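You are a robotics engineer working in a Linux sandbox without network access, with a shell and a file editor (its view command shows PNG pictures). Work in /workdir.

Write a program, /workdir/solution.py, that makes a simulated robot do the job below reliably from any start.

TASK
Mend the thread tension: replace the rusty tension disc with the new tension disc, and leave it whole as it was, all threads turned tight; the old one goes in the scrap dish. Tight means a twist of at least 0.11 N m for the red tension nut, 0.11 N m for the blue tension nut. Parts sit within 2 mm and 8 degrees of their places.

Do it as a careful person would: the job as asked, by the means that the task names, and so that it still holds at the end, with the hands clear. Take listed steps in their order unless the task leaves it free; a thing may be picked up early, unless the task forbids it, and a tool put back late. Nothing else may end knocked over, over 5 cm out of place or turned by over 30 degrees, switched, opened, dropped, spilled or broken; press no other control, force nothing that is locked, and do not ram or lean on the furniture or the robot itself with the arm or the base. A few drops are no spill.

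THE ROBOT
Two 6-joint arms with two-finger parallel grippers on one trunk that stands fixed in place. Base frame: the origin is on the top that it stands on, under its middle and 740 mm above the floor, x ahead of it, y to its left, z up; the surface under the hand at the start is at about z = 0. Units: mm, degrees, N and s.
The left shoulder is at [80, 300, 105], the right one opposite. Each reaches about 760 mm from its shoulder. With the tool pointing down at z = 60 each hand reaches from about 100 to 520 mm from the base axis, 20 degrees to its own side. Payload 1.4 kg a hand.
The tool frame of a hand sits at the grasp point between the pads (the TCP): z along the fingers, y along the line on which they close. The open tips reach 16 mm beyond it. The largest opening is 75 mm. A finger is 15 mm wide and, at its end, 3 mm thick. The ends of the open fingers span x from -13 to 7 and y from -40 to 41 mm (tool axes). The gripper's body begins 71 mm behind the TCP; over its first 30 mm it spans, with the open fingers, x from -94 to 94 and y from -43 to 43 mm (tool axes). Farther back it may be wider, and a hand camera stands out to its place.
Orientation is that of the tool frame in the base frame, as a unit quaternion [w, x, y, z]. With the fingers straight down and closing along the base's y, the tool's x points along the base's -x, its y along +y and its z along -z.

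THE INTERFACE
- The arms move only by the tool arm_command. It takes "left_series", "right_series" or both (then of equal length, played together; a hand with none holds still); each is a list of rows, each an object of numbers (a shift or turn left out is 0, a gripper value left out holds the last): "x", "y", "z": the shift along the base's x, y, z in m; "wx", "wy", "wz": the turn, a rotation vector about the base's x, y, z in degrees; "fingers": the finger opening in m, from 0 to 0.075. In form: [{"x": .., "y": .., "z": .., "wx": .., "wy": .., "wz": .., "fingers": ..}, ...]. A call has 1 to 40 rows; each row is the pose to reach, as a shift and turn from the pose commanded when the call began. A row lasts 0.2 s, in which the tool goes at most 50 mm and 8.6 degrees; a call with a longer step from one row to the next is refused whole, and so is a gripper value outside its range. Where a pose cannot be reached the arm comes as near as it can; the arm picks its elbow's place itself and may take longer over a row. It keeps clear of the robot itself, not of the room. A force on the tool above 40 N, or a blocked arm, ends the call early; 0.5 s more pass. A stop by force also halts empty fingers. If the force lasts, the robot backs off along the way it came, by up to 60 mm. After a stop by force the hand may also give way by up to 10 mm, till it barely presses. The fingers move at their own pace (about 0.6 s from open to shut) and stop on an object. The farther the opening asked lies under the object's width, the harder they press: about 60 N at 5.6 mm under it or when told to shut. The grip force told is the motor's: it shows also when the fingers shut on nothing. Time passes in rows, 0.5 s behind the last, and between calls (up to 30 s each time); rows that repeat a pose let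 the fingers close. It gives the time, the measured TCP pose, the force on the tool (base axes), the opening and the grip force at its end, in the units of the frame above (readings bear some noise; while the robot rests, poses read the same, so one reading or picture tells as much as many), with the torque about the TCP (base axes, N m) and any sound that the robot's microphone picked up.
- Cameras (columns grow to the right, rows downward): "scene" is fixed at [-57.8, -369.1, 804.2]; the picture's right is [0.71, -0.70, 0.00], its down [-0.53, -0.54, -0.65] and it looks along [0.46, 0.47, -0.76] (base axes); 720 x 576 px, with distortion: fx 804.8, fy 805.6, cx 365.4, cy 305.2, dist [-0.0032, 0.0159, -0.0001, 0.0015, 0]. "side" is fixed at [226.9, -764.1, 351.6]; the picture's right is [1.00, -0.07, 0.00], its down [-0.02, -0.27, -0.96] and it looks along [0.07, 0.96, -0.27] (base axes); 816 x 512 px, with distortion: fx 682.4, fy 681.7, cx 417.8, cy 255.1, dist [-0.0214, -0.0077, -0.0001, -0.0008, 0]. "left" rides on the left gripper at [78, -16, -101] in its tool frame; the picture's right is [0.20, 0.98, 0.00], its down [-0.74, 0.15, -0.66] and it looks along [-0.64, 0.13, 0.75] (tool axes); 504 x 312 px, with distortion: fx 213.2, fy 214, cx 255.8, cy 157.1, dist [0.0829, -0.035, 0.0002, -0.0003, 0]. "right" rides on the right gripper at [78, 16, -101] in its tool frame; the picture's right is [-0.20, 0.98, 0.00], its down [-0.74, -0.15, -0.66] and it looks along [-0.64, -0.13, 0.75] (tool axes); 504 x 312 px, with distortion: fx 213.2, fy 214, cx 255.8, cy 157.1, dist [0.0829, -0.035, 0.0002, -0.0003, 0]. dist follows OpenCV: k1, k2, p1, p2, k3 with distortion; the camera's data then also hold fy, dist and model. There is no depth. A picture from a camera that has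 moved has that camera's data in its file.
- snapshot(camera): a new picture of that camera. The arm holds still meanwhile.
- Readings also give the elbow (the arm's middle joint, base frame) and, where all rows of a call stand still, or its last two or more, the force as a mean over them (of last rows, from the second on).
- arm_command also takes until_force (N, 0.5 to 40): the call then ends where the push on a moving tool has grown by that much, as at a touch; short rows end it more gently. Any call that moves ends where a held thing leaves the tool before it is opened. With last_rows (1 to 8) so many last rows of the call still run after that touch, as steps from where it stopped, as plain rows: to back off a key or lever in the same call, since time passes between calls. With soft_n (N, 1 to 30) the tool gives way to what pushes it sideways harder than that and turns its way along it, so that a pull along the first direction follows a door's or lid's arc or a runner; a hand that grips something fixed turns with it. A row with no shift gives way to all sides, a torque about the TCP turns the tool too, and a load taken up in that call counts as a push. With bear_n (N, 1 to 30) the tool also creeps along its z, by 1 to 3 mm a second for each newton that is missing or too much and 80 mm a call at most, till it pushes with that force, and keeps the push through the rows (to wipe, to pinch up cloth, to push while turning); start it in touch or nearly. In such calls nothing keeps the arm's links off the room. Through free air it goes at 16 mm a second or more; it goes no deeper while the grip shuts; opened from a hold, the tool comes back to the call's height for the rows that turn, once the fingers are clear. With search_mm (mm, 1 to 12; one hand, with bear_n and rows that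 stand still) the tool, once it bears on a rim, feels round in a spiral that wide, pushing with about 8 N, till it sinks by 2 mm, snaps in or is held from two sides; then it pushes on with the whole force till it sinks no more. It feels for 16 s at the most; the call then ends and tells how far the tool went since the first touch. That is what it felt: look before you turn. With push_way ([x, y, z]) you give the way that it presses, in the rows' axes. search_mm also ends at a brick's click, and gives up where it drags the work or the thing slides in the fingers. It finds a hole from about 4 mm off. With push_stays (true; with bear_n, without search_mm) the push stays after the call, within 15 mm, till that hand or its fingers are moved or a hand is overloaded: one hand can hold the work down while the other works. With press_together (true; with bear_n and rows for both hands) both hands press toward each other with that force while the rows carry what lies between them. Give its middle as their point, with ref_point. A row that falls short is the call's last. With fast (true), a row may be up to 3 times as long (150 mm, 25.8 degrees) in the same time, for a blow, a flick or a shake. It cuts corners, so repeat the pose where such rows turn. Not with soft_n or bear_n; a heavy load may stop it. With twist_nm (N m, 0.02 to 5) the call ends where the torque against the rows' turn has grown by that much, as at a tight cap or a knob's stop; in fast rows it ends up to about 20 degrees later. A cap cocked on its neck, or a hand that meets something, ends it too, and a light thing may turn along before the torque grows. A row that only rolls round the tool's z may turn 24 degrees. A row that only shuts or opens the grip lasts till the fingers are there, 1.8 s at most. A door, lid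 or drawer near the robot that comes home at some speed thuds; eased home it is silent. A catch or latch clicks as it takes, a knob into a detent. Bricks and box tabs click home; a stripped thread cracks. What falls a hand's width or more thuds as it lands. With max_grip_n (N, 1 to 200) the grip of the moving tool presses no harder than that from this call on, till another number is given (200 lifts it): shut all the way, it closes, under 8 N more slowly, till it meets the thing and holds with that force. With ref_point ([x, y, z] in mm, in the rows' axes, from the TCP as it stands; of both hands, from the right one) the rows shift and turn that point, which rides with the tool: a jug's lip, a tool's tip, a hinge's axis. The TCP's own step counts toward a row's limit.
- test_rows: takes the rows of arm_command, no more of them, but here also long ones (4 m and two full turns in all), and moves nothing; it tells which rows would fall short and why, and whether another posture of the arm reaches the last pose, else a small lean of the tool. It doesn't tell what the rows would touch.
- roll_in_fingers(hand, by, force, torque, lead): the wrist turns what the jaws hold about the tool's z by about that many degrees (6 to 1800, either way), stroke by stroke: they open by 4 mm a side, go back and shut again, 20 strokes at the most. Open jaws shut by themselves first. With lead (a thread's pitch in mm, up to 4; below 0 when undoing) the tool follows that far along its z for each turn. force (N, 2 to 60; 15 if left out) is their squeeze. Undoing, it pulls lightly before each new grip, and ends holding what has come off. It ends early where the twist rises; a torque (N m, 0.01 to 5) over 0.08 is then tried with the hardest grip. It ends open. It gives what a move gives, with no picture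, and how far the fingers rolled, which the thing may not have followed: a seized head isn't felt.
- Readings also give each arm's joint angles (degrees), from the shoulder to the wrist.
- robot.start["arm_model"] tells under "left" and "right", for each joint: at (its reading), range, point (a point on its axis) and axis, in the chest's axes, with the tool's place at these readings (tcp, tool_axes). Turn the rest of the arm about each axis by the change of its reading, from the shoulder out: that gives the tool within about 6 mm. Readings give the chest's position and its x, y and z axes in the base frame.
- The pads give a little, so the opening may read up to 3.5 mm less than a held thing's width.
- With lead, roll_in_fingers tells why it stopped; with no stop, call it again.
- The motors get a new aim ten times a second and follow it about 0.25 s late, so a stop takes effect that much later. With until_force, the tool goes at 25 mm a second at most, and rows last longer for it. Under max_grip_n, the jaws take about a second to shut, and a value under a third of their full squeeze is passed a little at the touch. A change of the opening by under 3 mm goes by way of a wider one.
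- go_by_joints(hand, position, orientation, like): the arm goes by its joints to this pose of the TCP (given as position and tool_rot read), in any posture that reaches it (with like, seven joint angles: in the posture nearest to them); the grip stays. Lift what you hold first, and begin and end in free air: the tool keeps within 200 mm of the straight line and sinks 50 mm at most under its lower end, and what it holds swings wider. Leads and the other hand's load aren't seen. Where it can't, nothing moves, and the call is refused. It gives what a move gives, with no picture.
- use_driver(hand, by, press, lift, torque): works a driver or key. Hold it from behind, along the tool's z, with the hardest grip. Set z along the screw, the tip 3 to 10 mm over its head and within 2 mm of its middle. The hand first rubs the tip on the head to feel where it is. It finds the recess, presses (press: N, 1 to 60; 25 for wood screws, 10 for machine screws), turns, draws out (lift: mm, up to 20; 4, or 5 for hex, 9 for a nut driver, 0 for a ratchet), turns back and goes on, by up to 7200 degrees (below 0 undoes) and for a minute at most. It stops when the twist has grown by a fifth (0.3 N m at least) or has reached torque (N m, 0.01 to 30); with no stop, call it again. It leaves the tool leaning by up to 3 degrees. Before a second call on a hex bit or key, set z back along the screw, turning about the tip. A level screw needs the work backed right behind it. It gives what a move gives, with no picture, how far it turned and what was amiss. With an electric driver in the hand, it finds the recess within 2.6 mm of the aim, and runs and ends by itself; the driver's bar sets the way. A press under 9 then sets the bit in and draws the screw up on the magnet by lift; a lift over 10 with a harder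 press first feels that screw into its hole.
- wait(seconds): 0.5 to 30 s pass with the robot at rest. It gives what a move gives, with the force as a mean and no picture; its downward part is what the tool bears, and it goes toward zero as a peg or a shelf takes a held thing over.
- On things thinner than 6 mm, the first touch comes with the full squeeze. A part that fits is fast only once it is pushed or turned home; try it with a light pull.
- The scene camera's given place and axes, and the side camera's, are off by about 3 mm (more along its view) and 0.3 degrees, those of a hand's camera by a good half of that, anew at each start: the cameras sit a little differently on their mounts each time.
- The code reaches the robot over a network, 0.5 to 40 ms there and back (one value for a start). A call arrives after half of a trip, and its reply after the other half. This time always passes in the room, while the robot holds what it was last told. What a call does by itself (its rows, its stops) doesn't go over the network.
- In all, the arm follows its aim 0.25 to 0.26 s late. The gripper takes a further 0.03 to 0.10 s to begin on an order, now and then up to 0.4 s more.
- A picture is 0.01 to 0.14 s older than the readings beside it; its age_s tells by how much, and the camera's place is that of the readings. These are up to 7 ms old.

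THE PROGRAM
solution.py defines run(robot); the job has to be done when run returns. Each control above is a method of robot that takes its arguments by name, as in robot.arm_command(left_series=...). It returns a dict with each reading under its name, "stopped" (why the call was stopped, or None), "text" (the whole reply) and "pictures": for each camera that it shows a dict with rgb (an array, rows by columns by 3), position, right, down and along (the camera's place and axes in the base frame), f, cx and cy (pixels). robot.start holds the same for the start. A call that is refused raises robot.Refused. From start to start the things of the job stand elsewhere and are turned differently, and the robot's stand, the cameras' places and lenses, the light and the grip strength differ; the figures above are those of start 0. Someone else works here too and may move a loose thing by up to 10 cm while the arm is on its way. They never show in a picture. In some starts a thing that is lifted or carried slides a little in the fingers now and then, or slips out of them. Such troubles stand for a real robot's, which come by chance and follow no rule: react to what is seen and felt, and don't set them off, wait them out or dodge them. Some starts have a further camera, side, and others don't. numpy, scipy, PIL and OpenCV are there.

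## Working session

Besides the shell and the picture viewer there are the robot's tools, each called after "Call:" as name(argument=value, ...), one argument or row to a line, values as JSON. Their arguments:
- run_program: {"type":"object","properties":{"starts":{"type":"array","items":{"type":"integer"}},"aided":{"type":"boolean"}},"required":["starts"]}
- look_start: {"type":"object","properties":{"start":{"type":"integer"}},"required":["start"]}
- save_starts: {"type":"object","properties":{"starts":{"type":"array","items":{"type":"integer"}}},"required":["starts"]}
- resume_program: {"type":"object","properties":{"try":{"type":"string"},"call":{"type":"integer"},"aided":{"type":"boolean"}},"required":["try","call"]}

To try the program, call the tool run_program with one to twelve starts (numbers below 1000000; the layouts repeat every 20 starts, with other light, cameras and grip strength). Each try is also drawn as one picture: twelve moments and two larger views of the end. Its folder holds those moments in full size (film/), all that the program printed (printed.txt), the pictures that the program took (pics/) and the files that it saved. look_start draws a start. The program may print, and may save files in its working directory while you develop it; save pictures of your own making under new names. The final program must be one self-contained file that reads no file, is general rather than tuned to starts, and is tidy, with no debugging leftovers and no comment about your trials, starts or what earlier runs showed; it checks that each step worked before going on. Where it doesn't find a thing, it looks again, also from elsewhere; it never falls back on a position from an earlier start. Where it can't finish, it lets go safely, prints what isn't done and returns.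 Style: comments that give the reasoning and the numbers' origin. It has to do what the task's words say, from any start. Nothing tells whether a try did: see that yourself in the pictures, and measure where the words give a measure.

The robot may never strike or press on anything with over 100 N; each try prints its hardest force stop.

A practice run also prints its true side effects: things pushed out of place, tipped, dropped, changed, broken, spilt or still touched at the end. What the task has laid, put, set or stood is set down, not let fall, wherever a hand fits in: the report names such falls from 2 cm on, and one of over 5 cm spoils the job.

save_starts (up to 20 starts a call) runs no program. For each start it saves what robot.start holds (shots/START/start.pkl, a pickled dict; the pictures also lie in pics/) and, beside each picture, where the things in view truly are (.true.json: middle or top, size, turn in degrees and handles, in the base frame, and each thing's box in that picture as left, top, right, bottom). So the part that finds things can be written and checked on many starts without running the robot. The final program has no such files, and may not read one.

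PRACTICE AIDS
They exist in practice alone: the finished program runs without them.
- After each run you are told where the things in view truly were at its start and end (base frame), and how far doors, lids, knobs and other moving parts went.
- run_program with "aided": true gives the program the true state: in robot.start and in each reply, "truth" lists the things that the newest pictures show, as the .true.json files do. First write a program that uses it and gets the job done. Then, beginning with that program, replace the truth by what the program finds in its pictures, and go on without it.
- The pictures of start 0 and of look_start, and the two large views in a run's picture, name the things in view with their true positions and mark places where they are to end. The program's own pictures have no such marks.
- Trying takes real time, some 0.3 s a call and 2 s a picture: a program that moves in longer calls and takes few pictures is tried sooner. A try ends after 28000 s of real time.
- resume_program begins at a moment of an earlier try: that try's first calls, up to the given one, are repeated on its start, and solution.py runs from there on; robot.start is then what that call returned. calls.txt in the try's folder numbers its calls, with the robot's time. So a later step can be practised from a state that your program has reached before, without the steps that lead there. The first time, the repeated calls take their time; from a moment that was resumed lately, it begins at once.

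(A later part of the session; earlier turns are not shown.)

```bash
cd /workdir && cat solution.py | sed -n 1,420p
```

```text
"""Replace the rusty tension disc on the red post, and leave both nuts tight.

The left hand does the job alone. It undoes the red nut, lays the nut and the
five parts under it on the tray, sets the rusty disc in the scrap dish, builds
the stack up again on the new disc, and tightens both nuts.

The holes leave 0.6 mm of play, while the arm's readings are millimetres and
degrees off. So the hand's camera is fitted to the outlines of the block and the
tray at every stop, and a Kalman filter learns the arm's errors from the fits.
A part that slips out of the fingers is sought in pictures and taken up again.
Units are mm, degrees and N.
"""
from collections import namedtuple
from functools import partial

import cv2
import numpy as np
from scipy.spatial.distance import cdist
from scipy.spatial.transform import Rotation

# ---------------------------------------------------------------- geometry

UP = np.array([0.0, 0.0, 1.0])


class Trouble(Exception):
    """A step did not work, and trying it again did not help."""


class Lost(Trouble):
    """A part has slipped out of the fingers, or is not where it was left."""


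def turn(vector):
    """Rotation matrix of a rotation vector in degrees."""
    return cv2.Rodrigues(np.radians(np.asarray(vector, float)))[0]


def turn_of(matrix):
    """Rotation vector, in degrees, of a rotation matrix."""
    return Rotation.from_matrix(matrix).as_rotvec(degrees=True)


def upright(yaw, lean=0):
    """Tool axes with the fingers down and the camera looking out along yaw; the hand may lean that way."""
    return turn(yaw * UP) @ turn([0, lean, 0]) @ np.diag([-1.0, 1.0, -1.0])


def heading(vector):
    return float(np.degrees(np.arctan2(vector[1], vector[0])))


def length(vector):
    return float(np.linalg.norm(vector))


def unit(vectors):
    return vectors / np.maximum(np.linalg.norm(vectors, axis=-1, keepdims=True), 1e-9)


# ---------------------------------------------------------------- outlines
# An outline is a row of points on a thing's silhouette, each with its tangent
# and its outward direction. Sizes were measured in calibrated pictures, as the
# edges appear there (rounded corners make them a little smaller than drawn).

# Weights of R, G and B that make the inside of an outline the brighter side.
BRIGHT, DARK = (0.33, 0.34, 0.33), (0, -1, 0)
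RED, BLUE = (1, -1, 0), (-1, 0, 1)
WOOD, WOOD_ON_GREEN = (1, 0, -1), (1, -0.5, -0.5)

# Block frame: x from the red post to the blue one, origin on the table.
RED_POST, BLUE_POST = np.array([-45.0, 0.0]), np.array([45.0, 0.0])
RED_DOT, BLUE_DOT = np.array([-45.0, -28.0]), np.array([45.0, -28.0])
DOT_Z, NUT_Z = 29.3, 101.0
# Tray frame: two rows of four pegs, 60 mm by 70 mm apart.
PEGS = [np.array([x, y]) for y in (-35.0, 35.0) for x in (-90.0, -30.0, 30.0, 90.0)]
PEG_SEAT, PIN_TOP, TRAY_FLOOR, DISH_FLOOR = 20.0, 31.4, 6.2, 4.0
TIP = 15.05                  # the fingers' flat ends, along the tool's z


def circle(centre, radius, count):
    angle = (np.arange(count) + 0.5) * 2 * np.pi / count
    out = np.c_[np.cos(angle), np.sin(angle)]
    return centre + radius * out, out


def rectangle(half_x, half_y, corner, apart, rounded=False):
    """Points about so far apart; sharp corners are left out."""
    points, outs = [], []
    along_x = np.linspace(-1, 1, int(2 * half_x / apart)) * (half_x - corner - 1)
    along_y = np.linspace(-1, 1, int(2 * half_y / apart)) * (half_y - corner - 1)
    for side in (1, -1):
        points += [(x, side * half_y) for x in along_x] + [(side * half_x, y) for y in along_y]
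        outs += [(0, side)] * len(along_x) + [(side, 0)] * len(along_y)
    if rounded:
        arc, out = circle(np.zeros(2), corner, 24)
        points += list(arc + np.sign(out) * [half_x - corner, half_y - corner])
        outs += list(out)
    return np.array(points, float), np.array(outs, float)


def prism(shape, near_z, far_z, eye):
    """Seen from above, an upright prism ends at its foot on the near side, at its top beyond."""
    points, out = shape
    near = ((eye[:2] - points) * out).sum(1) > 0
    zero = np.zeros(len(points))
    return (np.c_[points, np.where(near, near_z, far_z)],
            np.c_[-out[:, 1], out[:, 0], zero], np.c_[out, zero])


def flanks(centre, radius, low, high, eye, count):
    """The two upright silhouette lines of a cylinder."""
    to_eye = eye[:2] - centre
    spread = np.arccos(min(1.0, radius / length(to_eye)))
    angle = np.repeat(np.arctan2(to_eye[1], to_eye[0]) + np.array([spread, -spread]), count)
    out = np.c_[np.cos(angle), np.sin(angle), 0 * angle]
    z = np.tile(low + (high - low) * (np.arange(count) + 0.5) / count, 2)
    return np.c_[centre + radius * out[:, :2], z], np.tile(UP, (2 * count, 1)), out


def in_line_of_sight(points, eye, centre, radius, low, high):
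    """Which points have this upright cylinder before or behind them."""
    ray = eye - points
    ends = np.sort(np.clip((np.array([[low], [high]]) - points[:, 2]) / ray[:, 2], -1e3, 1), 0)
    nearest = ((centre - points[:, :2]) * ray[:, :2]).sum(1) / (ray[:, :2] ** 2).sum(1)
    along = np.clip(nearest, ends[0], ends[1])[:, None]
    return np.linalg.norm(points[:, :2] + along * ray[:, :2] - centre, axis=1) < radius


class Outlines:
    """All outline points of a thing that are clear of its own other bodies."""

    def __init__(self, lines, bodies, eye):
        # lines: (kind, colour weights, outline, index of the body it belongs to)
        counts = [len(line[2][0]) for line in lines]
        points, tangents, outs = (np.vstack([line[2][i] for line in lines]) for i in range(3))
        kinds, weights, owners = (np.repeat([line[i] for line in lines], counts, 0) for i in (0, 1, 3))
        clear = np.ones(len(points), bool)
        for index, body in enumerate(bodies):
            clear &= (owners == index) | ~in_line_of_sight(points, eye, *body)
        self.points, self.tangents, self.outs = points[clear], tangents[clear], outs[clear]
        self.kinds, self.weights = kinds[clear], weights[clear]


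def block_outlines(eye, red_nut_on):
    lines = [("plate", BRIGHT, prism(rectangle(87.9, 37.85, 12.3, 4, True), 22.0, 28.0, eye), -1)]
    bodies = []
    for post, dot, colour in ((RED_POST, RED_DOT, RED), (BLUE_POST, BLUE_DOT, BLUE)):
        lines.append(("dot", colour, prism(circle(dot, 4.62, 20), DOT_Z, DOT_Z, eye), -1))
        # The stack, the wire thread guide behind it, and the nut.
        bodies += [(post, 17.5, 28, 75), (post, 12, 75, 93), (post + [0, 30], 5, 28, 58),
                   (post, 13.5, 92, 107)]
        if red_nut_on or colour is BLUE:
            own = len(bodies) - 1
            lines += [("nut", colour, prism(circle(post, 12.04, 36), 95.9, 105.7, eye), own),
                      ("nut", colour, flanks(post, 12.04, 95.9, 105.7, eye, 3), own)]
    return Outlines(lines, bodies, eye)


def tray_outlines(eye, taken):
    points, out = rectangle(124.85, 69.95, 3, 2.5)
    lines = [(kind, WOOD_ON_GREEN, prism((points[own], out[own]), 0.7, 9.05, eye), -1)
             for kind, own in (("end", out[:, 0] != 0), ("side", out[:, 1] != 0))]
    bodies = []
    for index, peg in enumerate(PEGS):
        own = len(bodies)
        bodies.append((peg, 9, 6, 20))
        if index in taken:
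            bodies.append((peg, 17.5, 19, 20 + max(12, taken[index])))
            continue
        bodies.append((peg, 3.8, 20, 32))
        lines += [("peg", WOOD, prism(circle(peg, 7.4, 20), 6.35, 19.25, eye), own),
                  ("peg", WOOD, flanks(peg, 7.4, 6.35, 19.25, eye, 4), own),
                  ("pin", WOOD, prism(circle(peg, 2.23, 10), 19.25, 30.3, eye), own + 1)]
    return Outlines(lines, bodies, eye)


def finger_outlines(opening):
    """Tool frame. Per edge: its ends (y counted from the pad), points, outward direction."""
    edges = [((-28.79, 0.82, -12), (-8.39, 0.09, 11), 14, (-0.8, 0, 0.6)),
             ((-3, 0.25, TIP), (4, 0.25, TIP), 6, (0, 0, 1)),
             ((6.07, 0.6, TIP), (6.07, 1.4, TIP), 3, (0.7, 0, 0.7)),
             ((6.8, 2.9, 13), (6.9, 6.56, -8), 14, (0, 1, 0))]
    lines = []
    for mirror in np.array([[1, 1, 1], [1, -1, 1]]):
        for first, last, count, out in edges:
            points = (np.linspace(first, last, count) + [0, opening / 2, 0]) * mirror
            tangent = (points[-1] - points[0]) / length(points[-1] - points[0])
            outline = points, np.tile(tangent, (count, 1)), np.tile(out * mirror, (count, 1))
            lines.append(("finger", DARK, outline, -1))
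    return Outlines(lines, [], None)


def finger_hulls(opening):
    """Corners of the convex pieces of the two fingers, in the tool frame."""
    pieces = ([(6, 0, 15), (-4, 0, 15), (7, 3, 14), (7, 6.5, -8), (-29, 0, -12)],
              [(7, 6.5, -8), (-29, 0, -12), (-50, 0, -42), (10, 0, -72), (10, 22, -50), (10, 23, -72)])
    return [(np.array(piece) + [0, opening / 2, 0]) * [1, side, 1]
            for piece in pieces for side in (1, -1)]


# ---------------------------------------------------------------- pictures

class Picture:
    """A picture of the hand's camera, with its colour cast taken out."""

    def __init__(self, data):
        self.data = data
        rgb = data["rgb"].astype(np.float32)
        # The gripper's body is neutral grey and always fills the bottom middle.
        grey = np.median(rgb[285:305, 170:290].reshape(-1, 3), 0)
        self.rgb = rgb * (grey.mean() / grey)
        self.height, self.width = rgb.shape[:2]
        self.covered = np.zeros(rgb.shape[:2], np.uint8)
        self.covered[240:, 90:440] = 1

    def pixels(self, points):
        """Pixels of points given in the camera's axes."""
        k1, k2, p1, p2 = self.data["dist"][:4]
        depth = np.maximum(points[..., 2], 1e-3)
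        x, y = points[..., 0] / depth, points[..., 1] / depth
        r2 = np.minimum(x * x + y * y, 2.5)       # the lens model holds only inside the picture
        scale = 1 + k1 * r2 + k2 * r2 * r2
        u = x * scale + 2 * p1 * x * y + p2 * (r2 + 2 * x * x)
        v = y * scale + p1 * (r2 + 2 * y * y) + 2 * p2 * x * y
        return np.stack([self.data["cx"] + self.data["f"] * u, self.data["cy"] + self.data["fy"] * v], -1)

    def on_plane(self, pixel, camera, z):
        """Where a pixel's ray meets the level plane z."""
        data = self.data
        lens = np.array([[data["f"], 0, data["cx"]], [0, data["fy"], data["cy"]], [0, 0, 1]])
        flat = cv2.undistortPoints(np.array([[pixel]], float), lens, np.array(data["dist"]))[0, 0]
        eye, axes = camera
        ray = axes @ np.r_[flat, 1]
        return eye + ray * (z - eye[2]) / min(ray[2], -1e-3)

    def cover(self, points):
        """Mark the hull of these points (camera axes) as hiding what lies behind."""
        hull = cv2.convexHull(np.round(self.pixels(points)).astype(np.int32))
        cv2.fillConvexPoly(self.covered, hull, 1)
        cv2.polylines(self.covered, [hull], True, 1, 7)

    def shows(self, points, pixels, behind_fingers=True):
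        u, v = pixels[..., 0], pixels[..., 1]
        inside = ((points[..., 2] > 20) & (u > 4) & (u < self.width - 5) & (v > 4) & (v < self.height - 5))
        if behind_fingers:
            inside &= self.covered[np.clip(v, 0, self.height - 1).astype(int),
                                   np.clip(u, 0, self.width - 1).astype(int)] == 0
        return inside

    def sample(self, pixels, image=None):
        pixels = np.clip(pixels, -10, 1000).astype(np.float32)
        return cv2.remap(self.rgb if image is None else image, pixels[..., 0], pixels[..., 1],
                         cv2.INTER_LINEAR, borderMode=cv2.BORDER_REPLICATE)

    def mask(self, colour):
        """Pixels of one of the job's plain colours, by ratios that shading leaves alone."""
        r, g, b = np.moveaxis(cv2.GaussianBlur(self.rgb, (0, 0), 0.8), -1, 0) + 5
        found = {"red": (r > 1.9 * g) & (r > 1.9 * b) & (g < 1.35 * b),
                 "rust": (r > 1.4 * g) & (r < 2.1 * g) & (g > 1.2 * b),
                 "blue": (b > 1.4 * r) & (b > 1.2 * g),
                 "wood": (r > 1.4 * b) & (r - g > 0.25 * (r - b)) & (r - g < 0.65 * (r - b)),
                 "green": (g > 1.12 * r) & (g > 1.08 * b)}[colour]
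        return (found & (self.covered == 0)).astype(np.uint8)

    def from_above(self, image, camera, z, grid):
        """An image laid onto the plane z at the grid's x and y; zero where it shows nothing."""
        eye, axes = camera
        points = (np.dstack([grid, np.full(grid.shape[:2], z)]) - eye) @ axes
        pixels = self.pixels(points)
        return self.sample(pixels, image.astype(np.float32)) * self.shows(points, pixels)

    def edges(self, outlines, camera, reach, behind_fingers=True):
        """Seek each outline point's edge along its normal, up to reach pixels either way.

        Gives which points are in view, the edges' pixels, the normals, and the
        steps in colour (zero where there is no edge).
        """
        eye, axes = camera
        points = (outlines.points - eye) @ axes
        pixels = self.pixels(points)
        along = self.pixels(points + 0.1 * outlines.tangents @ axes) - pixels
        along /= np.maximum(np.linalg.norm(along, axis=1), 1e-9)[:, None]
        normals = np.c_[along[:, 1], -along[:, 0]]
        outward = self.pixels(points + 0.1 * outlines.outs @ axes) - pixels
        normals *= np.sign((normals * outward).sum(1))[:, None]
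        seen = self.shows(points, pixels, behind_fingers)

        steps = np.arange(-reach - 2, reach + 2.01, 0.5)
        line = pixels[:, None] + steps[None, :, None] * normals[:, None]
        colours = sum(self.sample(line + side * along[:, None]) for side in (-0.8, 0, 0.8)) / 3
        value = (colours * outlines.weights[:, None]).sum(-1)
        drop = (value[:, :-4] + value[:, 1:-3] - value[:, 3:-1] - value[:, 4:]) / 2
        steps = steps[2:-2]
        nearness = 1 - 0.3 * (steps[1:-1] / (reach + 1)) ** 2
        best, rows = np.argmax(drop[:, 1:-1] * nearness, 1) + 1, np.arange(len(drop))
        before, peak, after = (drop[rows, best + i] for i in (-1, 0, 1))
        bend = np.minimum(before - 2 * peak + after, -1e-6)
        offsets = steps[best] + 0.5 * np.clip(0.5 * (before - after) / bend, -1, 1)
        found = seen & (peak > 5) & (peak >= before) & (peak >= after)     # grain stays under 5
        return seen, pixels + offsets[:, None] * normals, normals, peak * found


# ---------------------------------------------------------------- first guesses

CELL = 2.5
TABLE_GRID = np.dstack(np.meshgrid(np.arange(0, 560, CELL), np.arange(-420, 620, CELL), indexing="ij"))


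def guess_block(picture, camera):
    """Poses (x, y, yaw) that put a red and a blue blob on the nuts or the dots, best first."""
    marks = {}
    for colour, post, dot in (("red", RED_POST, RED_DOT), ("blue", BLUE_POST, BLUE_DOT)):
        marks[colour] = []
        _, _, stats, centres = cv2.connectedComponentsWithStats(picture.mask(colour))
        for area, centre in zip(stats[1:, 4], centres[1:]):
            for own, z, face in ((post, NUT_Z, 560.0), (dot, DOT_Z, 55.0)):      # mm^2 seen aslant
                place = picture.on_plane(centre, camera, z)
                depth = (place - camera[0]) @ camera[1][:, 2]
                misfit = abs(np.log(area * (depth / picture.data["f"]) ** 2 / face))
                if misfit < 1 and area > 8:
                    marks[colour].append((own, place[:2], misfit))
    guesses = []
    for red_own, red, red_misfit in marks["red"]:
        for blue_own, blue, blue_misfit in marks["blue"]:
            stretch = abs(length(blue - red) - length(blue_own - red_own))
            if stretch < 20:             # a camera 6 degrees off stretches the pair that much
                yaw = heading(blue - red) - heading(blue_own - red_own)
                middle = (red + blue) / 2 - turn(yaw * UP)[:2, :2] @ (red_own + blue_own) / 2
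                misfit = stretch / 10 + red_misfit + blue_misfit + 2 * (red_own[1] != blue_own[1])
                guesses.append((misfit, np.r_[middle, (yaw + 270) % 360 - 270]))
    return [pose for _, pose in sorted(guesses, key=lambda guess: guess[0])[:4]]


def guess_tray(picture, camera):
    """Poses that lay the rim and pegs on wood colour, and the floor on no table green."""
    wood = cv2.GaussianBlur(picture.from_above(picture.mask("wood"), camera, 11, TABLE_GRID), (0, 0), 1.5)
    green = picture.from_above(picture.mask("green"), camera, 11, TABLE_GRID)
    if wood.sum() * CELL ** 2 < 1200:           # less than a third of the rim
        return []
    span = np.arange(-150, 151, CELL)
    patch = np.dstack(np.meshgrid(span, span, indexing="ij"))
    guesses = []
    for yaw in range(-180, 0, 4):               # the tray looks the same after half a turn
        own = patch @ turn(yaw * UP)[:2, :2]
        edge = np.maximum(np.abs(own[..., 0]) - 122, np.abs(own[..., 1]) - 67)
        pegs = np.min([np.linalg.norm(own - peg, axis=-1) for peg in PEGS], 0)
        wooden = ((np.abs(edge) < 5) | (pegs < 10)).astype(np.float32)
        score = (cv2.filter2D(wood, -1, wooden, borderType=cv2.BORDER_CONSTANT)
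                 - 0.3 * cv2.filter2D(green, -1, (edge < -6).astype(np.float32), borderType=cv2.BORDER_CONSTANT))
        best = np.unravel_index(np.argmax(score), score.shape)
        guesses.append((-score[best], np.r_[TABLE_GRID[best], yaw]))
    return [pose for _, pose in sorted(guesses, key=lambda guess: guess[0])[:3]]


def find_dish(picture, camera):
    """Middle of the scrap dish, and the share of its face that shows red; None if there is none.

    Seen on the plane at half its height, the dish is a red box of some 130 by 115 mm.
    """
    red = picture.from_above(picture.mask("red"), camera, 15, TABLE_GRID)
    seen = picture.from_above(np.ones(picture.covered.shape), camera, 15, TABLE_GRID)
    span = np.arange(-110, 111, CELL)
    patch = np.dstack(np.meshgrid(span, span, indexing="ij"))
    found = []
    for yaw in range(0, 180, 10):
        box = (np.abs(patch @ turn(yaw * UP)[:2, :2]) < [65, 57]).all(-1).astype(np.float32)
        # What stands before the dish is not red either, so that counts less than red does.
        score = cv2.filter2D(red - 0.3 * (seen - red), -1, box / box.sum(), borderType=cv2.BORDER_CONSTANT)
        best = np.unravel_index(np.argmax(cv2.GaussianBlur(score, (0, 0), 2)), score.shape)
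        found.append((score[best], TABLE_GRID[best]))
    share, middle = max(found, key=lambda item: item[0])
    return (middle, share) if share > 0.3 else None


def lies_in_dish(picture, camera, middle):
    """Whether a third of the rusty disc's face (760 mm^2) shows inside the dish's walls."""
    rust = picture.from_above(picture.mask("rust"), camera, DISH_FLOOR, TABLE_GRID)
    return rust[np.linalg.norm(TABLE_GRID - middle, axis=-1) < 45].sum() * CELL ** 2 > 250


def rust_heights(picture, camera):
    """Heights at which rust colour shows on the side of the red post's stack (block frame)."""
    eye, axes = camera
    angles = np.radians(heading(eye[:2] - RED_POST) + np.linspace(-40, 40, 15))
    heights = np.arange(50, 96, 0.5)
    points = np.stack(np.broadcast_arrays(RED_POST[0] + 16 * np.cos(angles), RED_POST[1] + 16 * np.sin(angles),
                                          heights[:, None]), -1)
    r, g, _ = picture.sample(picture.pixels((points - eye) @ axes)).mean(1).T
    rust = (r - g) / (r + g)                 # 0.15 to 0.3 on the disc, under 0.05 on steel and felt
    return heights[rust > max(0.08, 0.6 * rust.max())]


def bare_pegs(picture, camera):
    """For each peg in view, how much of its shoulder shows as wood (tray frame)."""
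    eye, axes = camera
    shares = {}
    for index, peg in enumerate(PEGS):
        points = (np.c_[circle(peg, 5.8, 16)[0], np.full(16, 19.5)] - eye) @ axes
        pixels = picture.pixels(points)
        if picture.shows(points, pixels).all():
            shares[index] = picture.sample(pixels[None], picture.mask("wood").astype(np.float32)).mean()
    return shares


def rim_arcs(part):
    """Points, from the foot's middle along the tool's axes, and tangents of a part's far and near rim."""
    lower, upper = part.profile[:2]
    near = upper if part.name == "cup" else lower        # the cup's bright lip outdoes its foot
    points, tangents = [], []
    for (radius, height), angles in ((upper, np.linspace(120, 240, 19)), (near, np.linspace(-55, 55, 10))):
        cos, sin = np.cos(np.radians(angles)), np.sin(np.radians(angles))
        points.append(np.c_[radius * cos, radius * sin, np.full(len(cos), -height)])
        tangents.append(np.c_[-sin, cos, 0 * cos])
    return np.vstack(points), np.vstack(tangents)


def find_held(picture, camera, part, foot):
    """How far a held part lies from where it is thought to be, along the tool's x."""
    eye, axes = camera
```

```bash
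cd /workdir && cat src/e_job.py
```

```text
# ---------------------------------------------------------------- the job

# foot: its height on the post. below: how far under its foot the fingertips may go there without
# meeting a wider part. width: the opening read on it. profile: radius and height of its lower and
# upper rim, of the lower and upper end of its hole, and of a hub.
Part = namedtuple("Part", "name foot height below width profile")
NUT = Part("red nut", 92, 15, 0.5, 23.6, ((12, 3.9), (12, 13.7), (3.3, 0), (3.3, 15), (7.2, 0)))
WASHER = Part("washer", 88, 4, 2.5, 20, ((10.5, 0), (10.3, 4), (3.7, 0), (3.7, 4)))
SPRING = Part("spring", 70, 18, -5, 17, ((10, 0), (6.3, 18), (7.5, 0), (4.3, 18)))
CUP = Part("cup", 67, 7, -0.8, 27.7, ((14.4, 0), (14.4, 7), (3.7, 0), (3.7, 1)))
FELT = Part("felt pad", 63, 4, -0.8, 26.5, ((14, 0), (14, 4), (3.7, 0), (3.7, 4)))
UPPER_DISC = Part("upper disc", 59.5, 3.5, 0.5, 30.8, ((16, 2.5), (16, 3.5), (3.7, 0), (3.7, 3.5)))
RUSTY_DISC = Part("rusty disc", 56, 3.5, 1.5, 30.8, ((16.3, 0), (16, 1), (3.7, 0), (3.7, 3.5)))
NEW_DISC = RUSTY_DISC._replace(name="new disc")
STACK = (NUT, WASHER, SPRING, CUP, FELT, UPPER_DISC)       # what lies over the rusty disc, top down

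# A place for a part: on which thing, where on it, and the top of the post or pin there.
Site = namedtuple("Site", "thing xy top")
POST = Site("block", RED_POST, 104.0)
BLUE_SITE = Site("block", BLUE_POST, 104.0)
BENCH = Site("tray", np.array([-60.0, 125.0]), 0)      # free table beyond the tray
CLEAR = 118                  # fingertips and load pass over the nuts (107 mm) at this height
HOVER = 138                  # of the TCP, for looking and turning
HARD = 200                   # no limit on the squeeze
SLIDE = 8                    # a part may hang so much lower in the fingers than it was gripped
OPEN = 42                    # 5 mm a side round the widest part
TIPS = np.array([0, 0, TIP])
# The tool's yaw from each thing's. At the block the fingers then close 20 degrees off the line of
# the posts, which keeps them clear of the thread guide and the blue nut in the camera's view.
FACING = {"block": 70, "tray": 90}
STROKE = 112                 # the wrist turns 118 degrees either way
LEAD = 2 * STROKE / 360      # mm a stroke, at a pitch of 1 mm
# The twist reads about 0.05 N m of the wrist's own friction, and scatters by as much again.
TIGHT = 0.26


class Job:
    def __init__(self, robot):
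        self.robot, self.hand = robot, Hand(robot)
        self.arm, self.go = self.hand.arm, self.hand.go
        self.base = self.arm.points[0] * [1, 1, 0]
        self.part, self.foot = None, TIPS          # what is held, and its foot in the tool frame
        self.lies = {part: (POST, part.foot) for part in STACK + (RUSTY_DISC,)}     # site, and its foot there

    # -- finding things

    def survey(self):
        """Look over the table from above, till the block and the tray are known."""
        hand = self.hand
        for radius, bearing, yaw in ((220, -40, -40), (220, 0, 0), (220, -70, -70), (300, -50, -20),
                                     (150, 0, 0), (150, -40, -40), (300, 0, 0), (220, 35, 35),
                                     (150, -70, -70), (300, -70, -70), (300, 30, 30)):
            hand.go(self.base + turn(bearing * UP) @ [radius, 0, 165], upright(yaw))
            picture = hand.snap()
            for thing in ("block", "tray"):
                if thing in hand.known:
                    hand.track(picture, thing)
                else:
                    hand.recognise(picture, thing)
            if len(hand.known) == 2:
                return
        raise Trouble("the %s is nowhere to be seen" % min({"block", "tray"} - hand.known))

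    def look(self, thing):
        """Take a picture and follow the thing in it. False if it had to be found anew."""
        self.picture = self.hand.snap()
        if self.hand.track(self.picture, thing):
            return True
        if not self.hand.recognise(self.picture, thing):
            self.hand.known.discard(thing)
        return False

    def find_new_disc(self):
        """It lies on the one peg whose shoulder does not show."""
        unseen = list(range(len(PEGS)))
        for peg in sorted(unseen, key=lambda peg: PEGS[peg][::-1] @ [10, -1]):
            if peg in unseen:
                self.approach(Site("tray", PEGS[peg], PIN_TOP))
                shares = bare_pegs(self.picture, self.hand.camera("tray"))
                unseen = [peg for peg in unseen if peg not in shares]
                if min(shares.values(), default=1) < 0.5:
                    return min(shares, key=shares.get)
        raise Trouble("the new disc is not on the tray")

    # -- moving

    def pose_at(self, site, z, spot, yaw=None):
        """The upright pose that brings a spot of the tool frame to the height z over a site."""
        if yaw is None:
            yaw = self.hand.state[PLACE[site.thing]][2] + FACING[site.thing]
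            # Low and near its base the hand only fits with the camera turned aside (by test_rows).
            if site.thing == "tray" and length(self.hand.point(site.thing, site.xy, 0) - self.base) < 190:
                yaw = self.bearing(site) + 38
        return self.hand.point(site.thing, site.xy, z) - upright(yaw) @ spot, upright(yaw)

    def miss(self, site, z, spot):
        """How far that spot now is from there, in the base frame."""
        tcp, tool = self.hand.pose()
        return tcp + tool @ spot - self.hand.point(site.thing, site.xy, z)

    def bearing(self, site):
        return heading(self.hand.point(site.thing, site.xy, 0) - self.base)

    def stand(self, radius, bearing, z, **options):
        """Upright, so far from the arm's base, and looking away from it."""
        self.go(self.base + turn(bearing * UP) @ [radius, 0, z], upright(bearing), **options)

    def rise(self, step=10):
        """Straight up, till fingers and load are clear of everything."""
        tcp, tool = self.hand.pose(joints=self.arm.aim)
        lift = CLEAR + max(TIP, self.foot[2]) - tcp[2]
        if lift > 2:
            self.go(tcp + lift * UP, tool, step)

    def approach(self, site, yaw=None):
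        """Come to stand high over a site, and see that it is still there."""
        for _ in range(4):
            self.rise()
            if site.thing not in self.hand.known:
                self.survey()
            self.go(*self.pose_at(site, CLEAR, self.foot * [1, 1, 0] + [0, 0, max(TIP, self.foot[2])], yaw))
            if self.look(site.thing):
                return
        raise Trouble("the %s cannot be followed in the pictures" % site.thing)

    def settle(self, site, z, spot, across, up, yaw=None):
        """Shake the arm into place and look, till it is within these limits or gets no nearer."""
        for attempt in range(6):
            self.go(*self.pose_at(site, z, spot, yaw), step=12, shake=SHAKE)
            if not self.look(site.thing):
                self.approach(site, yaw)
                continue
            miss = self.miss(site, z, spot) / (1 + 0.1 * attempt)
            if length(miss[:2]) < across and abs(miss[2]) < up:
                return
        if length(self.miss(site, z, spot)) > 4.5:
            raise Trouble("the hand does not come to its place over the %s" % site.thing)

    # -- taking and leaving

    def note(self, part, place=None):
        """Keep where a part lies (site, and its foot there), or that it lies nowhere known."""
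        self.lies.pop(part, None)
        if place:
            self.lies[part] = place
        self.hand.taken = {peg: other.height for other, (site, _) in self.lies.items() for peg in range(len(PEGS))
                           if site.thing == "tray" and length(PEGS[peg] - site.xy) < 10}

    def hold(self, part, foot):
        self.part, self.foot = part, foot
        self.hand.load, self.arm.empty_under = None, -1
        if part:
            self.arm.empty_under = 0.65 * part.width
            ring = circle(np.zeros(2), part.profile[0][0] + 2, 16)[0]
            self.hand.load = foot + np.vstack([np.c_[ring, np.full(16, z)] for z in (1, -part.height - 1)])

    def shut_on(self, part, squeeze=HARD):
        """Shut the fingers. True if they stop at the part's width, give or take what the pads yield."""
        for _ in range(3):       # a call may end while they are still on their way
            self.hand.set_fingers(0, max_grip_n=squeeze)
            if self.arm.opening < part.width + 2.2:
                return self.arm.opening > part.width - 2.2
        return False

    def take(self, part, site, z, below):
        """Grip the part whose foot is at z, so hard that it cannot pivot, and draw it off its post or pin."""
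        for _ in range(4):
            self.approach(site)
            self.settle(site, z - below, TIPS + [0.5, 0, 0], 1.5, 0.5)
            if self.shut_on(part):
                foot = -self.hand.pose()[1].T @ self.miss(site, z, np.zeros(3))
                self.hold(part, foot * [1, 0, 1])
                if site is not POST or self.comes_alone():
                    self.go(*self.pose_at(site, site.top + 5, self.foot), step=4, free=False)
                    return
                self.go(*self.pose_at(site, z - 1, self.foot), step=4, free=False)
            self.let_go()
        raise Lost("the %s is not where it should be" % part.name)

    def comes_alone(self):
        """Lift the held part to the post's end, and see that the stack under it has stayed down."""
        self.go(*self.pose_at(POST, POST.top - 5, self.foot), step=4, free=False)
        if self.part is RUSTY_DISC:
            return True
        self.look("block")
        rust = rust_heights(self.picture, self.hand.camera("block"))
        # Only the rusty disc's edge shows, at 54 to 60 mm, till the upper disc bares its face.
        return all(rust[:1 if self.part is UPPER_DISC else None] < 66)

    def check_load(self):
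        """See in the last picture where the part lies in the fingers."""
        shift = find_held(self.picture, self.hand.mount(), self.part, self.foot)
        # Picture and reckoning are about equally good; a bigger gap means that it has slid.
        self.hold(self.part, self.foot + [shift if abs(shift) > 1.5 else shift / 2, 0, 0])

    def thread(self, site):
        """Bring the held part's hole onto the post or pin, and some way down it."""
        for bias in (0, 0, 1, -1, 2, -2, 0):
            self.check_load()
            # Going down, and more so bearing down, the soft arm creeps away from its base.
            inward = self.pose_at(site, 0, TIPS)[1].T @ turn(self.bearing(site) * UP) @ [-1, 0, 0]
            spot = self.foot + [bias, 0, 0]
            self.settle(site, site.top + 4, spot - 0.3 * inward, 0.55, 1.5)
            self.go(*self.pose_at(site, site.top - 4, spot - 0.3 * inward), step=1.5, free=False)
            if self.miss(site, site.top, spot)[2] > -1.7:            # it sits on the top: wiggle
                self.go(*self.pose_at(site, site.top - 4, spot - 1.3 * inward), shake=SHAKE, free=False)
            over = self.miss(site, site.top, spot)[2]
            if over < -1.7:
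                depth = 7 if self.part is NUT and site is POST else 10      # the thread starts 6 mm down
                self.go(*self.pose_at(site, site.top - depth, spot), step=2, free=False)
                if self.miss(site, site.top, spot)[2] < -depth / 2:
                    return
            elif over > 1.5:
                # It has slid down in the fingers, along the line of sight, where pictures tell little.
                sight = (self.foot - MOUNT_PLACE) * [1, 0, 1]
                self.hold(self.part, self.foot + over * sight / sight[2])
            self.go(*self.pose_at(site, site.top + 6, self.foot), step=3)
            self.look(site.thing)
        raise Trouble("the %s does not go onto its %s" % (self.part.name, "post" if site is POST else "peg"))

    def let_go(self):
        self.hold(None, TIPS)
        self.hand.set_fingers(OPEN)

    def lay_aside(self, site):
        """Set the held part down on a peg, or on the tray's floor."""
        part, seat = self.part, PEG_SEAT if site.top == PIN_TOP else TRAY_FLOOR
        self.approach(site)
        if site.top == PIN_TOP:
            self.thread(site)
        else:
            self.check_load()
            self.settle(site, seat + 6, self.foot, 2, 2)
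        self.go(*self.pose_at(site, seat - 0.7, self.foot), step=2, free=False)
        miss = self.miss(site, seat, self.foot)
        if miss[2] > SLIDE:
            raise Trouble("the %s does not come to rest on the tray" % part.name)
        self.let_go()
        shift = (turn(-self.hand.state[PLACE["tray"]][2] * UP) @ miss)[:2]
        if site.top == PIN_TOP:              # the pin leaves it 1.3 mm of play
            shift *= min(1, 1.3 / length(shift))
        self.note(part, (site._replace(xy=site.xy + shift), seat))

    def put_on_post(self):
        part = self.part
        self.approach(POST)
        self.thread(POST)
        # The tips stop short of the part underneath; from there it slides 3 mm at most.
        lowest = part.foot + max(0, TIP - self.foot[2] - part.below)
        self.go(*self.pose_at(POST, lowest, self.foot), step=4, free=False)
        if self.miss(POST, lowest, self.foot)[2] > SLIDE:
            raise Trouble("the %s sticks on the post" % part.name)
        self.let_go()
        if part is SPRING:
            self.centre_spring()

    def centre_spring(self):
        """Its bore leaves it over 2 mm of play, so pinch it into the middle from two sides."""
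        for roll in (-90, 0):
            yaw = self.hand.state[PLACE["block"]][2] + FACING["block"] + roll
            for _ in range(3):
                self.approach(POST, yaw)
                self.settle(POST, CUP.foot + CUP.height + 2, TIPS, 0.55, 0.8, yaw)       # just over the cup's rim
                pinched = self.shut_on(SPRING)
                self.let_go()
                if pinched:
                    break
            else:
                raise Trouble("the spring does not stand in its cup")

    def scrap(self):
        """Set the held disc down in the scrap dish."""
        hand = self.hand
        self.rise()
        middle = None
        for radius, bearing in ((350, -55), (350, -75), (220, -35), (330, -30), (200, 0), (200, 30)):
            self.stand(radius, bearing, 160)
            found = find_dish(hand.snap(), hand.camera())
            if found:
                middle = found[0]
                break
        if middle is None:
            raise Trouble("the scrap dish is nowhere to be seen")
        for _ in range(4):
            # Rolled, the wrist reaches 60 mm farther before the tool must lean, and its camera is out of the way.
            far = length(middle - self.base[:2]) > 400
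            yaw = heading(middle - self.base[:2]) + (100 if far else 0)
            tcp, tool = np.r_[middle, CLEAR + TIP + 12], upright(yaw)
            hand.roll(hand.pose(joints=self.arm.aim)[0], heading(hand.pose()[0] - self.base) + (100 if far else 0))
< truncated lines 292-345 >
...oll(tcp + ease + 10 * UP, yaw, shake=SHAKE, free=False)
                if (hand.pose()[0] - tcp)[2] > 4.5 and abs(self.arm.opening - NUT.width) < 2:
                    self.hold(NUT, TIPS - [0, 0, NUT.below])
                    self.rise(4)
                    hand.roll(hand.pose(joints=self.arm.aim)[0], self.bearing(POST))
                    return
                hand.roll(tcp + ease, yaw, free=False)
        raise Trouble("the red nut does not come off")

    def screw_on(self):
        self.approach(POST)
        self.thread(POST)
        z = POST.top - 6
        self.hold(None, TIPS)
        for stroke in range(16):
            lower = max(z - LEAD, NUT.foot)
            push = 2 if stroke < 2 else 0
            turned = self.hand.roll(*self.axis(POST, lower - push, -STROKE), free=False, twist_nm=0.17, max_grip_n=25)
            if turned and self.twist() <= 0.16:
                z = lower
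            elif self.tighten(POST) and z < NUT.foot + 2.5:      # any higher it would only be jammed
                self.hand.red_nut_on = True
                return
            self.regrip_nut(POST, z, STROKE, 25)
        raise Trouble("the red nut does not get tight in its place")

    def twist(self):
        return self.arm.reply["left_ft_torque"][2]

    def tighten(self, site):
        """With the hardest grip, turn a nut on in small steps. True once it bears the twist."""
        yaw = 100
        self.hand.set_fingers(36)
        self.hand.roll(*self.axis(site, NUT.foot + 1, yaw), shake=SHAKE)
        self.regrip_nut(site, NUT.foot + 1, yaw, HARD)
        twists = [0]
        while yaw > 40:
            yaw -= 2 if twists[-1] > 0.17 else 4
            self.hand.roll(*self.axis(site, NUT.foot + 1, yaw), step=5, free=False)
            twists.append(self.twist())
            if min(twists[-2:]) > TIGHT:
                self.hand.set_fingers(OPEN)
                return True
        return False

    def check_blue_nut(self):
        self.approach(BLUE_SITE, self.bearing(BLUE_SITE) + 70)
        self.settle(BLUE_SITE, NUT.foot, TIPS, 1.5, 1, self.bearing(BLUE_SITE) + 70)
        if not any(self.tighten(BLUE_SITE) for _ in range(3)):
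            raise Trouble("the blue nut does not get tight")

    # -- getting back a part that has fallen

    def search(self, part):
        """See where the table has changed, and look at that spot from four sides. Gives what locate does."""
        hand = self.hand
        self.rise()
        views = []
        for joints, _, _ in self.lookouts:
            self.go(*hand.pose(joints=joints), shake=SHAKE)
            views.append(hand.view())
        earlier = [(picture, list(map(hand.from_thing, PLACE, cameras))) for _, picture, cameras in self.lookouts]
        # What the job itself has changed, with the shade around it.
        bodies = [(hand.point(site.thing, site.xy, 0)[:2], 22, low, high) for site, low, high in
                  [(POST, 56, 108), (self.new_peg, 10, 25)]
                  + [(site, z - 10, z + other.height) for other, (site, z) in self.lies.items()]]
        spots = [(0.3, self.last_place, self.last_place + UP)]       # a part in plain view gives more than 0.3
        for _ in range(3):
            spots.append(find_change(earlier, views, hand.floor, bodies, self.last_place))
            bodies.append((spots[-1][1][:2], 22, 0, 20))
        for share, near, eye in sorted(spots, key=lambda spot: -spot[0]):
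            radius, bearing = length((near - self.base)[:2]), heading(near - self.base)
            aside = np.arcsin(min(120 / radius, 0.7))
            close = []
            for distance, angle in ((radius * np.cos(aside) - 20, -aside), (radius, 0), (radius - 100, 0),
                                    (radius * np.cos(aside) - 20, aside)):
                self.stand(np.clip(distance, 140, 380), np.clip(bearing + np.degrees(angle), -80, 35), HOVER)
                close.append(hand.view())
            middle, axis, match = locate(part, close, hand.floor, near, eye)
            another = any(length(middle - hand.point(site.thing, site.xy, z)) < 12 for site, z in self.lies.values())
            # Other things match by up to 0.45, and so may the see-through spring: then the change must tell.
            if match + share / 2 > 0.62 and not another:
                self.last_place = middle.copy()
                return middle, axis, match
        raise Trouble("the %s has fallen and is nowhere to be seen" % part.name)

    def free_grip(self, part, tips, axis, failed):
        """The yaw and lean that leave the open fingers the most room, closing across the part's axis."""
        shapes = [(thing, rectangle(*half, 0, 4), top + 3) for thing, half, top in SLABS]
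        shapes += [("tray", circle(peg, radius, 12), top) for peg in PEGS for radius, top in ((7.5, 20), (2.3, 32))]
        shapes += [("block", circle(post, radius, 16), top) for post in (RED_POST, BLUE_POST)
                   for radius, top in ((17, 75), (12, 108))]
        shapes += [(site.thing, circle(site.xy, other.width / 2 + 1, 16), z + other.height)
                   for other, (site, z) in self.lies.items()]
        points = np.array([self.hand.point(thing, xy, top) for thing, shape, top in shapes for xy in shape[0]]) - tips
        bearing = heading(tips - self.base)

        def score(grip):
            yaw, lean = grip
            x, y, height = (points[points[:, 2] > 4] @ upright(yaw, lean) * [-1, 1, -1]).T
            # The hand's outline by the height over its tips, from pictures and the task sheet.
            front, back, inside, outside = (np.interp(height, (0, 27, 57, 80, 86), row) for row in (
                (4, 29, 100, 100, 100), (7, 7, 10, 12, 94),
                [part.width / 2 - 2] * 4 + [0], part.width / 2 + 6 + np.array([3, 8, 20, 25, 25])))
            room = np.max([x - front, -x - back, np.abs(y) - outside, inside - np.abs(y), -height], 0).min(initial=4)
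            askew = abs(axis @ upright(yaw)[:, 1])
            again = sum(length(np.subtract(grip, other)) < 18 for other in failed)
            # Rolled, the wrist reaches farther, and the fingers' wings keep off what stands beyond.
            return room - 40 * askew ** 2 - abs(lean) / 8 - 3 * again - abs(yaw - bearing - 70) / 200

        near = length((tips - self.base)[:2]) < 190      # see pose_at
        return max(((bearing + roll, lean) for roll in range(-110, 111, 5) for lean in (0, 20, -20)
                    if not (near and abs(roll) < 38)), key=score)

    def come_down(self, tcp, tool):
        """Bring the hand to a pose near the table, from straight above."""
        over = np.r_[tcp[:2], HOVER + max(0, self.foot[2] - TIP)]
        self.go(over, upright(heading(tcp - self.base) + 38))        # so the wrist never turns past its end
        self.go(over, tool)
        self.go(tcp + 25 * UP, tool, shake=SHAKE)
        self.go(tcp, tool, step=2.5, free=False)

    def leave_on_bench(self, tool, spot, height, topple=False):
        """Set the held part down on the free table, with a spot of the tool frame at this height."""
        self.rise()
        self.last_place = self.hand.point("tray", BENCH.xy, height)
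        self.come_down(self.last_place - tool @ spot, tool)
        if topple:               # in a light grip it pivots on, over its lower edge
            self.hand.set_fingers(0, max_grip_n=3)
            self.go(self.last_place - tool @ spot + turn(heading(tool[:, 0]) * UP) @ [18, 0, -10], tool,
                    step=1.5, free=False)
        self.let_go()

    def recover(self, part):
        """Take up a fallen part again. One that does not plainly lie flat and right side up is first
        taken to the free table, and there tipped over as often as it needs."""
        hand, failed = self.hand, []
        for _ in range(10):
            middle, axis, match = self.search(part)
            dish = part is RUSTY_DISC and find_dish(*hand.view())
            if dish and (0 if failed else 35) < length(dish[0] - middle[:2]) < 60:
                return           # it lies where it belongs, too near the dish's wall to be set down anew
            if part in (WASHER, FELT, RUSTY_DISC) and axis[2] < 0:       # either side may be up
                axis = -axis
            flat = axis[2] > 0.99
            depth = 4 + part.height / 2 * abs(axis[2])                   # of the tips beyond its middle
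            if flat:
                middle[2] = part.height / 2 + min(hand.floor(middle), PEG_SEAT,
                                                  key=lambda z: abs(z + part.height / 2 - middle[2]))
                depth -= 1
            if part is SPRING:
                depth = min(depth, 6)
            left = self.bearing(BENCH) + 90
            ahead, aside, _ = axis @ turn(left * UP)
            on_bench = length(middle - hand.point("tray", BENCH.xy, 0)) < 40
            tipping = on_bench and axis[2] < 0.5 and ahead > -0.3 and abs(aside) < 0.4
            if tipping:          # fingers and body let the hand lean 28 degrees one way and 50 the other
                (yaw, lean), release = (left, 28), upright(left - 170, -50)
            else:
                yaw, lean = self.free_grip(part, middle - depth * UP, axis, failed)
                release = upright(left if axis @ upright(yaw)[:, 0] <= 0 else left - 180, lean)
            hand.set_fingers(part.width + 12)
            # Leaning, the fingers end in their lower corner, which then has to meet the part's middle.
            tcp = middle - upright(yaw, lean) @ [1 - lean / 9, 0, TIP - depth]
            self.come_down(tcp, upright(yaw, lean))
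            if (hand.pose()[0] - tcp)[2] < 12:                           # else they stand on something
                hand.set_fingers(0, max_grip_n=HARD)
            if not -4 < self.arm.opening - part.width < 5:
                failed.append((yaw, lean))
                self.let_go()
                continue
            tcp, tool = hand.pose()
            middle, axis = (middle - tcp) @ tool * [1, 0, 1], axis @ tool
            self.hold(part, middle + [0, 0, reach_down(part, tool @ axis)])
            self.go(tcp + 30 * UP, tool, step=4, free=False)
            if flat and axis[2] < -0.99 and (on_bench or match > 0.62):
                return
            self.leave_on_bench(release, middle, reach_down(part, release @ axis) - 1, tipping and part.height < 8)
            failed = []
        raise Trouble("the fallen %s cannot be taken up right side up" % part.name)

    # -- the whole

    def stow_right_arm(self):
        """It has no part in the job, and stands over where the dish may be."""
        rows = [{"x": -0.11 * share, "y": -0.2 * share, "z": 0.02 * share, "wz": -30 * share}
                for share in np.linspace(0, 1, 8)[1:]]
        self.robot.arm_command(right_series=rows)

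    def fetch(self, part):
        if part not in self.lies:
            return self.recover(part)
        site, z = self.lies[part]
        self.last_place = self.hand.point(site.thing, site.xy, 10)
        if site is not POST:
            self.take(part, site, z, -3 if part is SPRING else 0.5 if part in (NUT, UPPER_DISC) else 2)
        elif part is NUT:
            self.unscrew()
        else:
            self.take(part, POST, z, part.below)
        self.note(part)

    def carry(self, part, deliver):
        """Fetch a part and deliver it. If it is lost on the way, or lies so badly in the fingers
        that it does not go to its place, take it up anew from where it then is."""
        for _ in range(5):
            try:
                self.fetch(part)
                return deliver() if self.part else None
            except Lost as lost:
                print("With the %s: %s." % (part.name, lost))
                on_post = self.part and length(self.miss(POST, 0, self.foot)[:2]) < 25
                self.note(part, (POST, part.foot) if on_post else None)
                if self.part:
                    self.last_place = np.r_[self.hand.pose()[0][:2], 10]
                self.let_go()
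            except Trouble as trouble:
                if not self.part:
                    raise
                print("With the %s: %s." % (part.name, trouble))
                self.note(part)
                self.leave_on_bench(upright(self.bearing(BENCH) + 90), self.foot, 0)
        raise Trouble("the %s does not get to its place in five attempts" % part.name)

    def remove(self, part):
        if part is RUSTY_DISC:
            self.carry(part, self.scrap)
        elif part is SPRING:               # its bore would slip over a peg's shoulder
            self.carry(part, partial(self.lay_aside, Site("tray", np.zeros(2), 0)))
        else:
            self.carry(part, partial(self.lay_aside, Site("tray", PEGS[self.pegs.pop(0)], PIN_TOP)))

    def replace(self, part):
        self.carry(part, self.screw_on if part is NUT else self.put_on_post)

    def prepare(self):
        hand = self.hand
        self.stow_right_arm()
        hand.go(self.base + [270, 0, 160], upright(0), opening=OPEN)
        hand.track(hand.snap(), "fingers")
        self.survey()
        new = self.find_new_disc()
        self.new_peg = Site("tray", PEGS[new], PIN_TOP)
        self.note(NEW_DISC, (self.new_peg, PEG_SEAT))
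        # The arm is at its best some 270 mm from its base.
        self.pegs = sorted(set(range(len(PEGS))) - {new},
                           key=lambda peg: abs(length(hand.point("tray", PEGS[peg], 0) - self.base) - 270))
        # Pictures of the ground that the parts pass over, to tell by where one has fallen.
        self.lookouts = []
        for site, ends in ((Site("tray", np.zeros(2), 0), (170, 320)), (POST, (320, 170))):
            for radius in ends:
                self.stand(radius, self.bearing(site), 190, shake=SHAKE)
                self.lookouts.append((self.arm.joints, hand.view()[0], list(map(hand.camera, PLACE))))

    def steps(self):
        return ([("find the block, the tray and the new disc", self.prepare)]
                + [("take off the " + part.name, partial(self.remove, part)) for part in STACK + (RUSTY_DISC,)]
                + [("put on the " + part.name, partial(self.replace, part)) for part in (NEW_DISC,) + STACK[::-1]]
                + [("tighten the blue nut", self.check_blue_nut)])

    def withdraw(self):
        """Set down what is still held, and lift the hand clear."""
        try:
            if self.part:
                self.leave_on_bench(upright(self.bearing(BENCH) + 90), self.foot, 0)
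        finally:
            self.let_go()
            self.rise()


def run(robot):
    job = Job(robot)
    steps = job.steps()
    try:
        try:
            while steps:
                steps[0][1]()
                steps.pop(0)
        finally:
            job.withdraw()
    except (Trouble, robot.Refused) as trouble:
        print("Stopped: %s." % trouble)
    print("Not done: %s." % "; ".join(name for name, _ in steps) if steps else "Done.")
```

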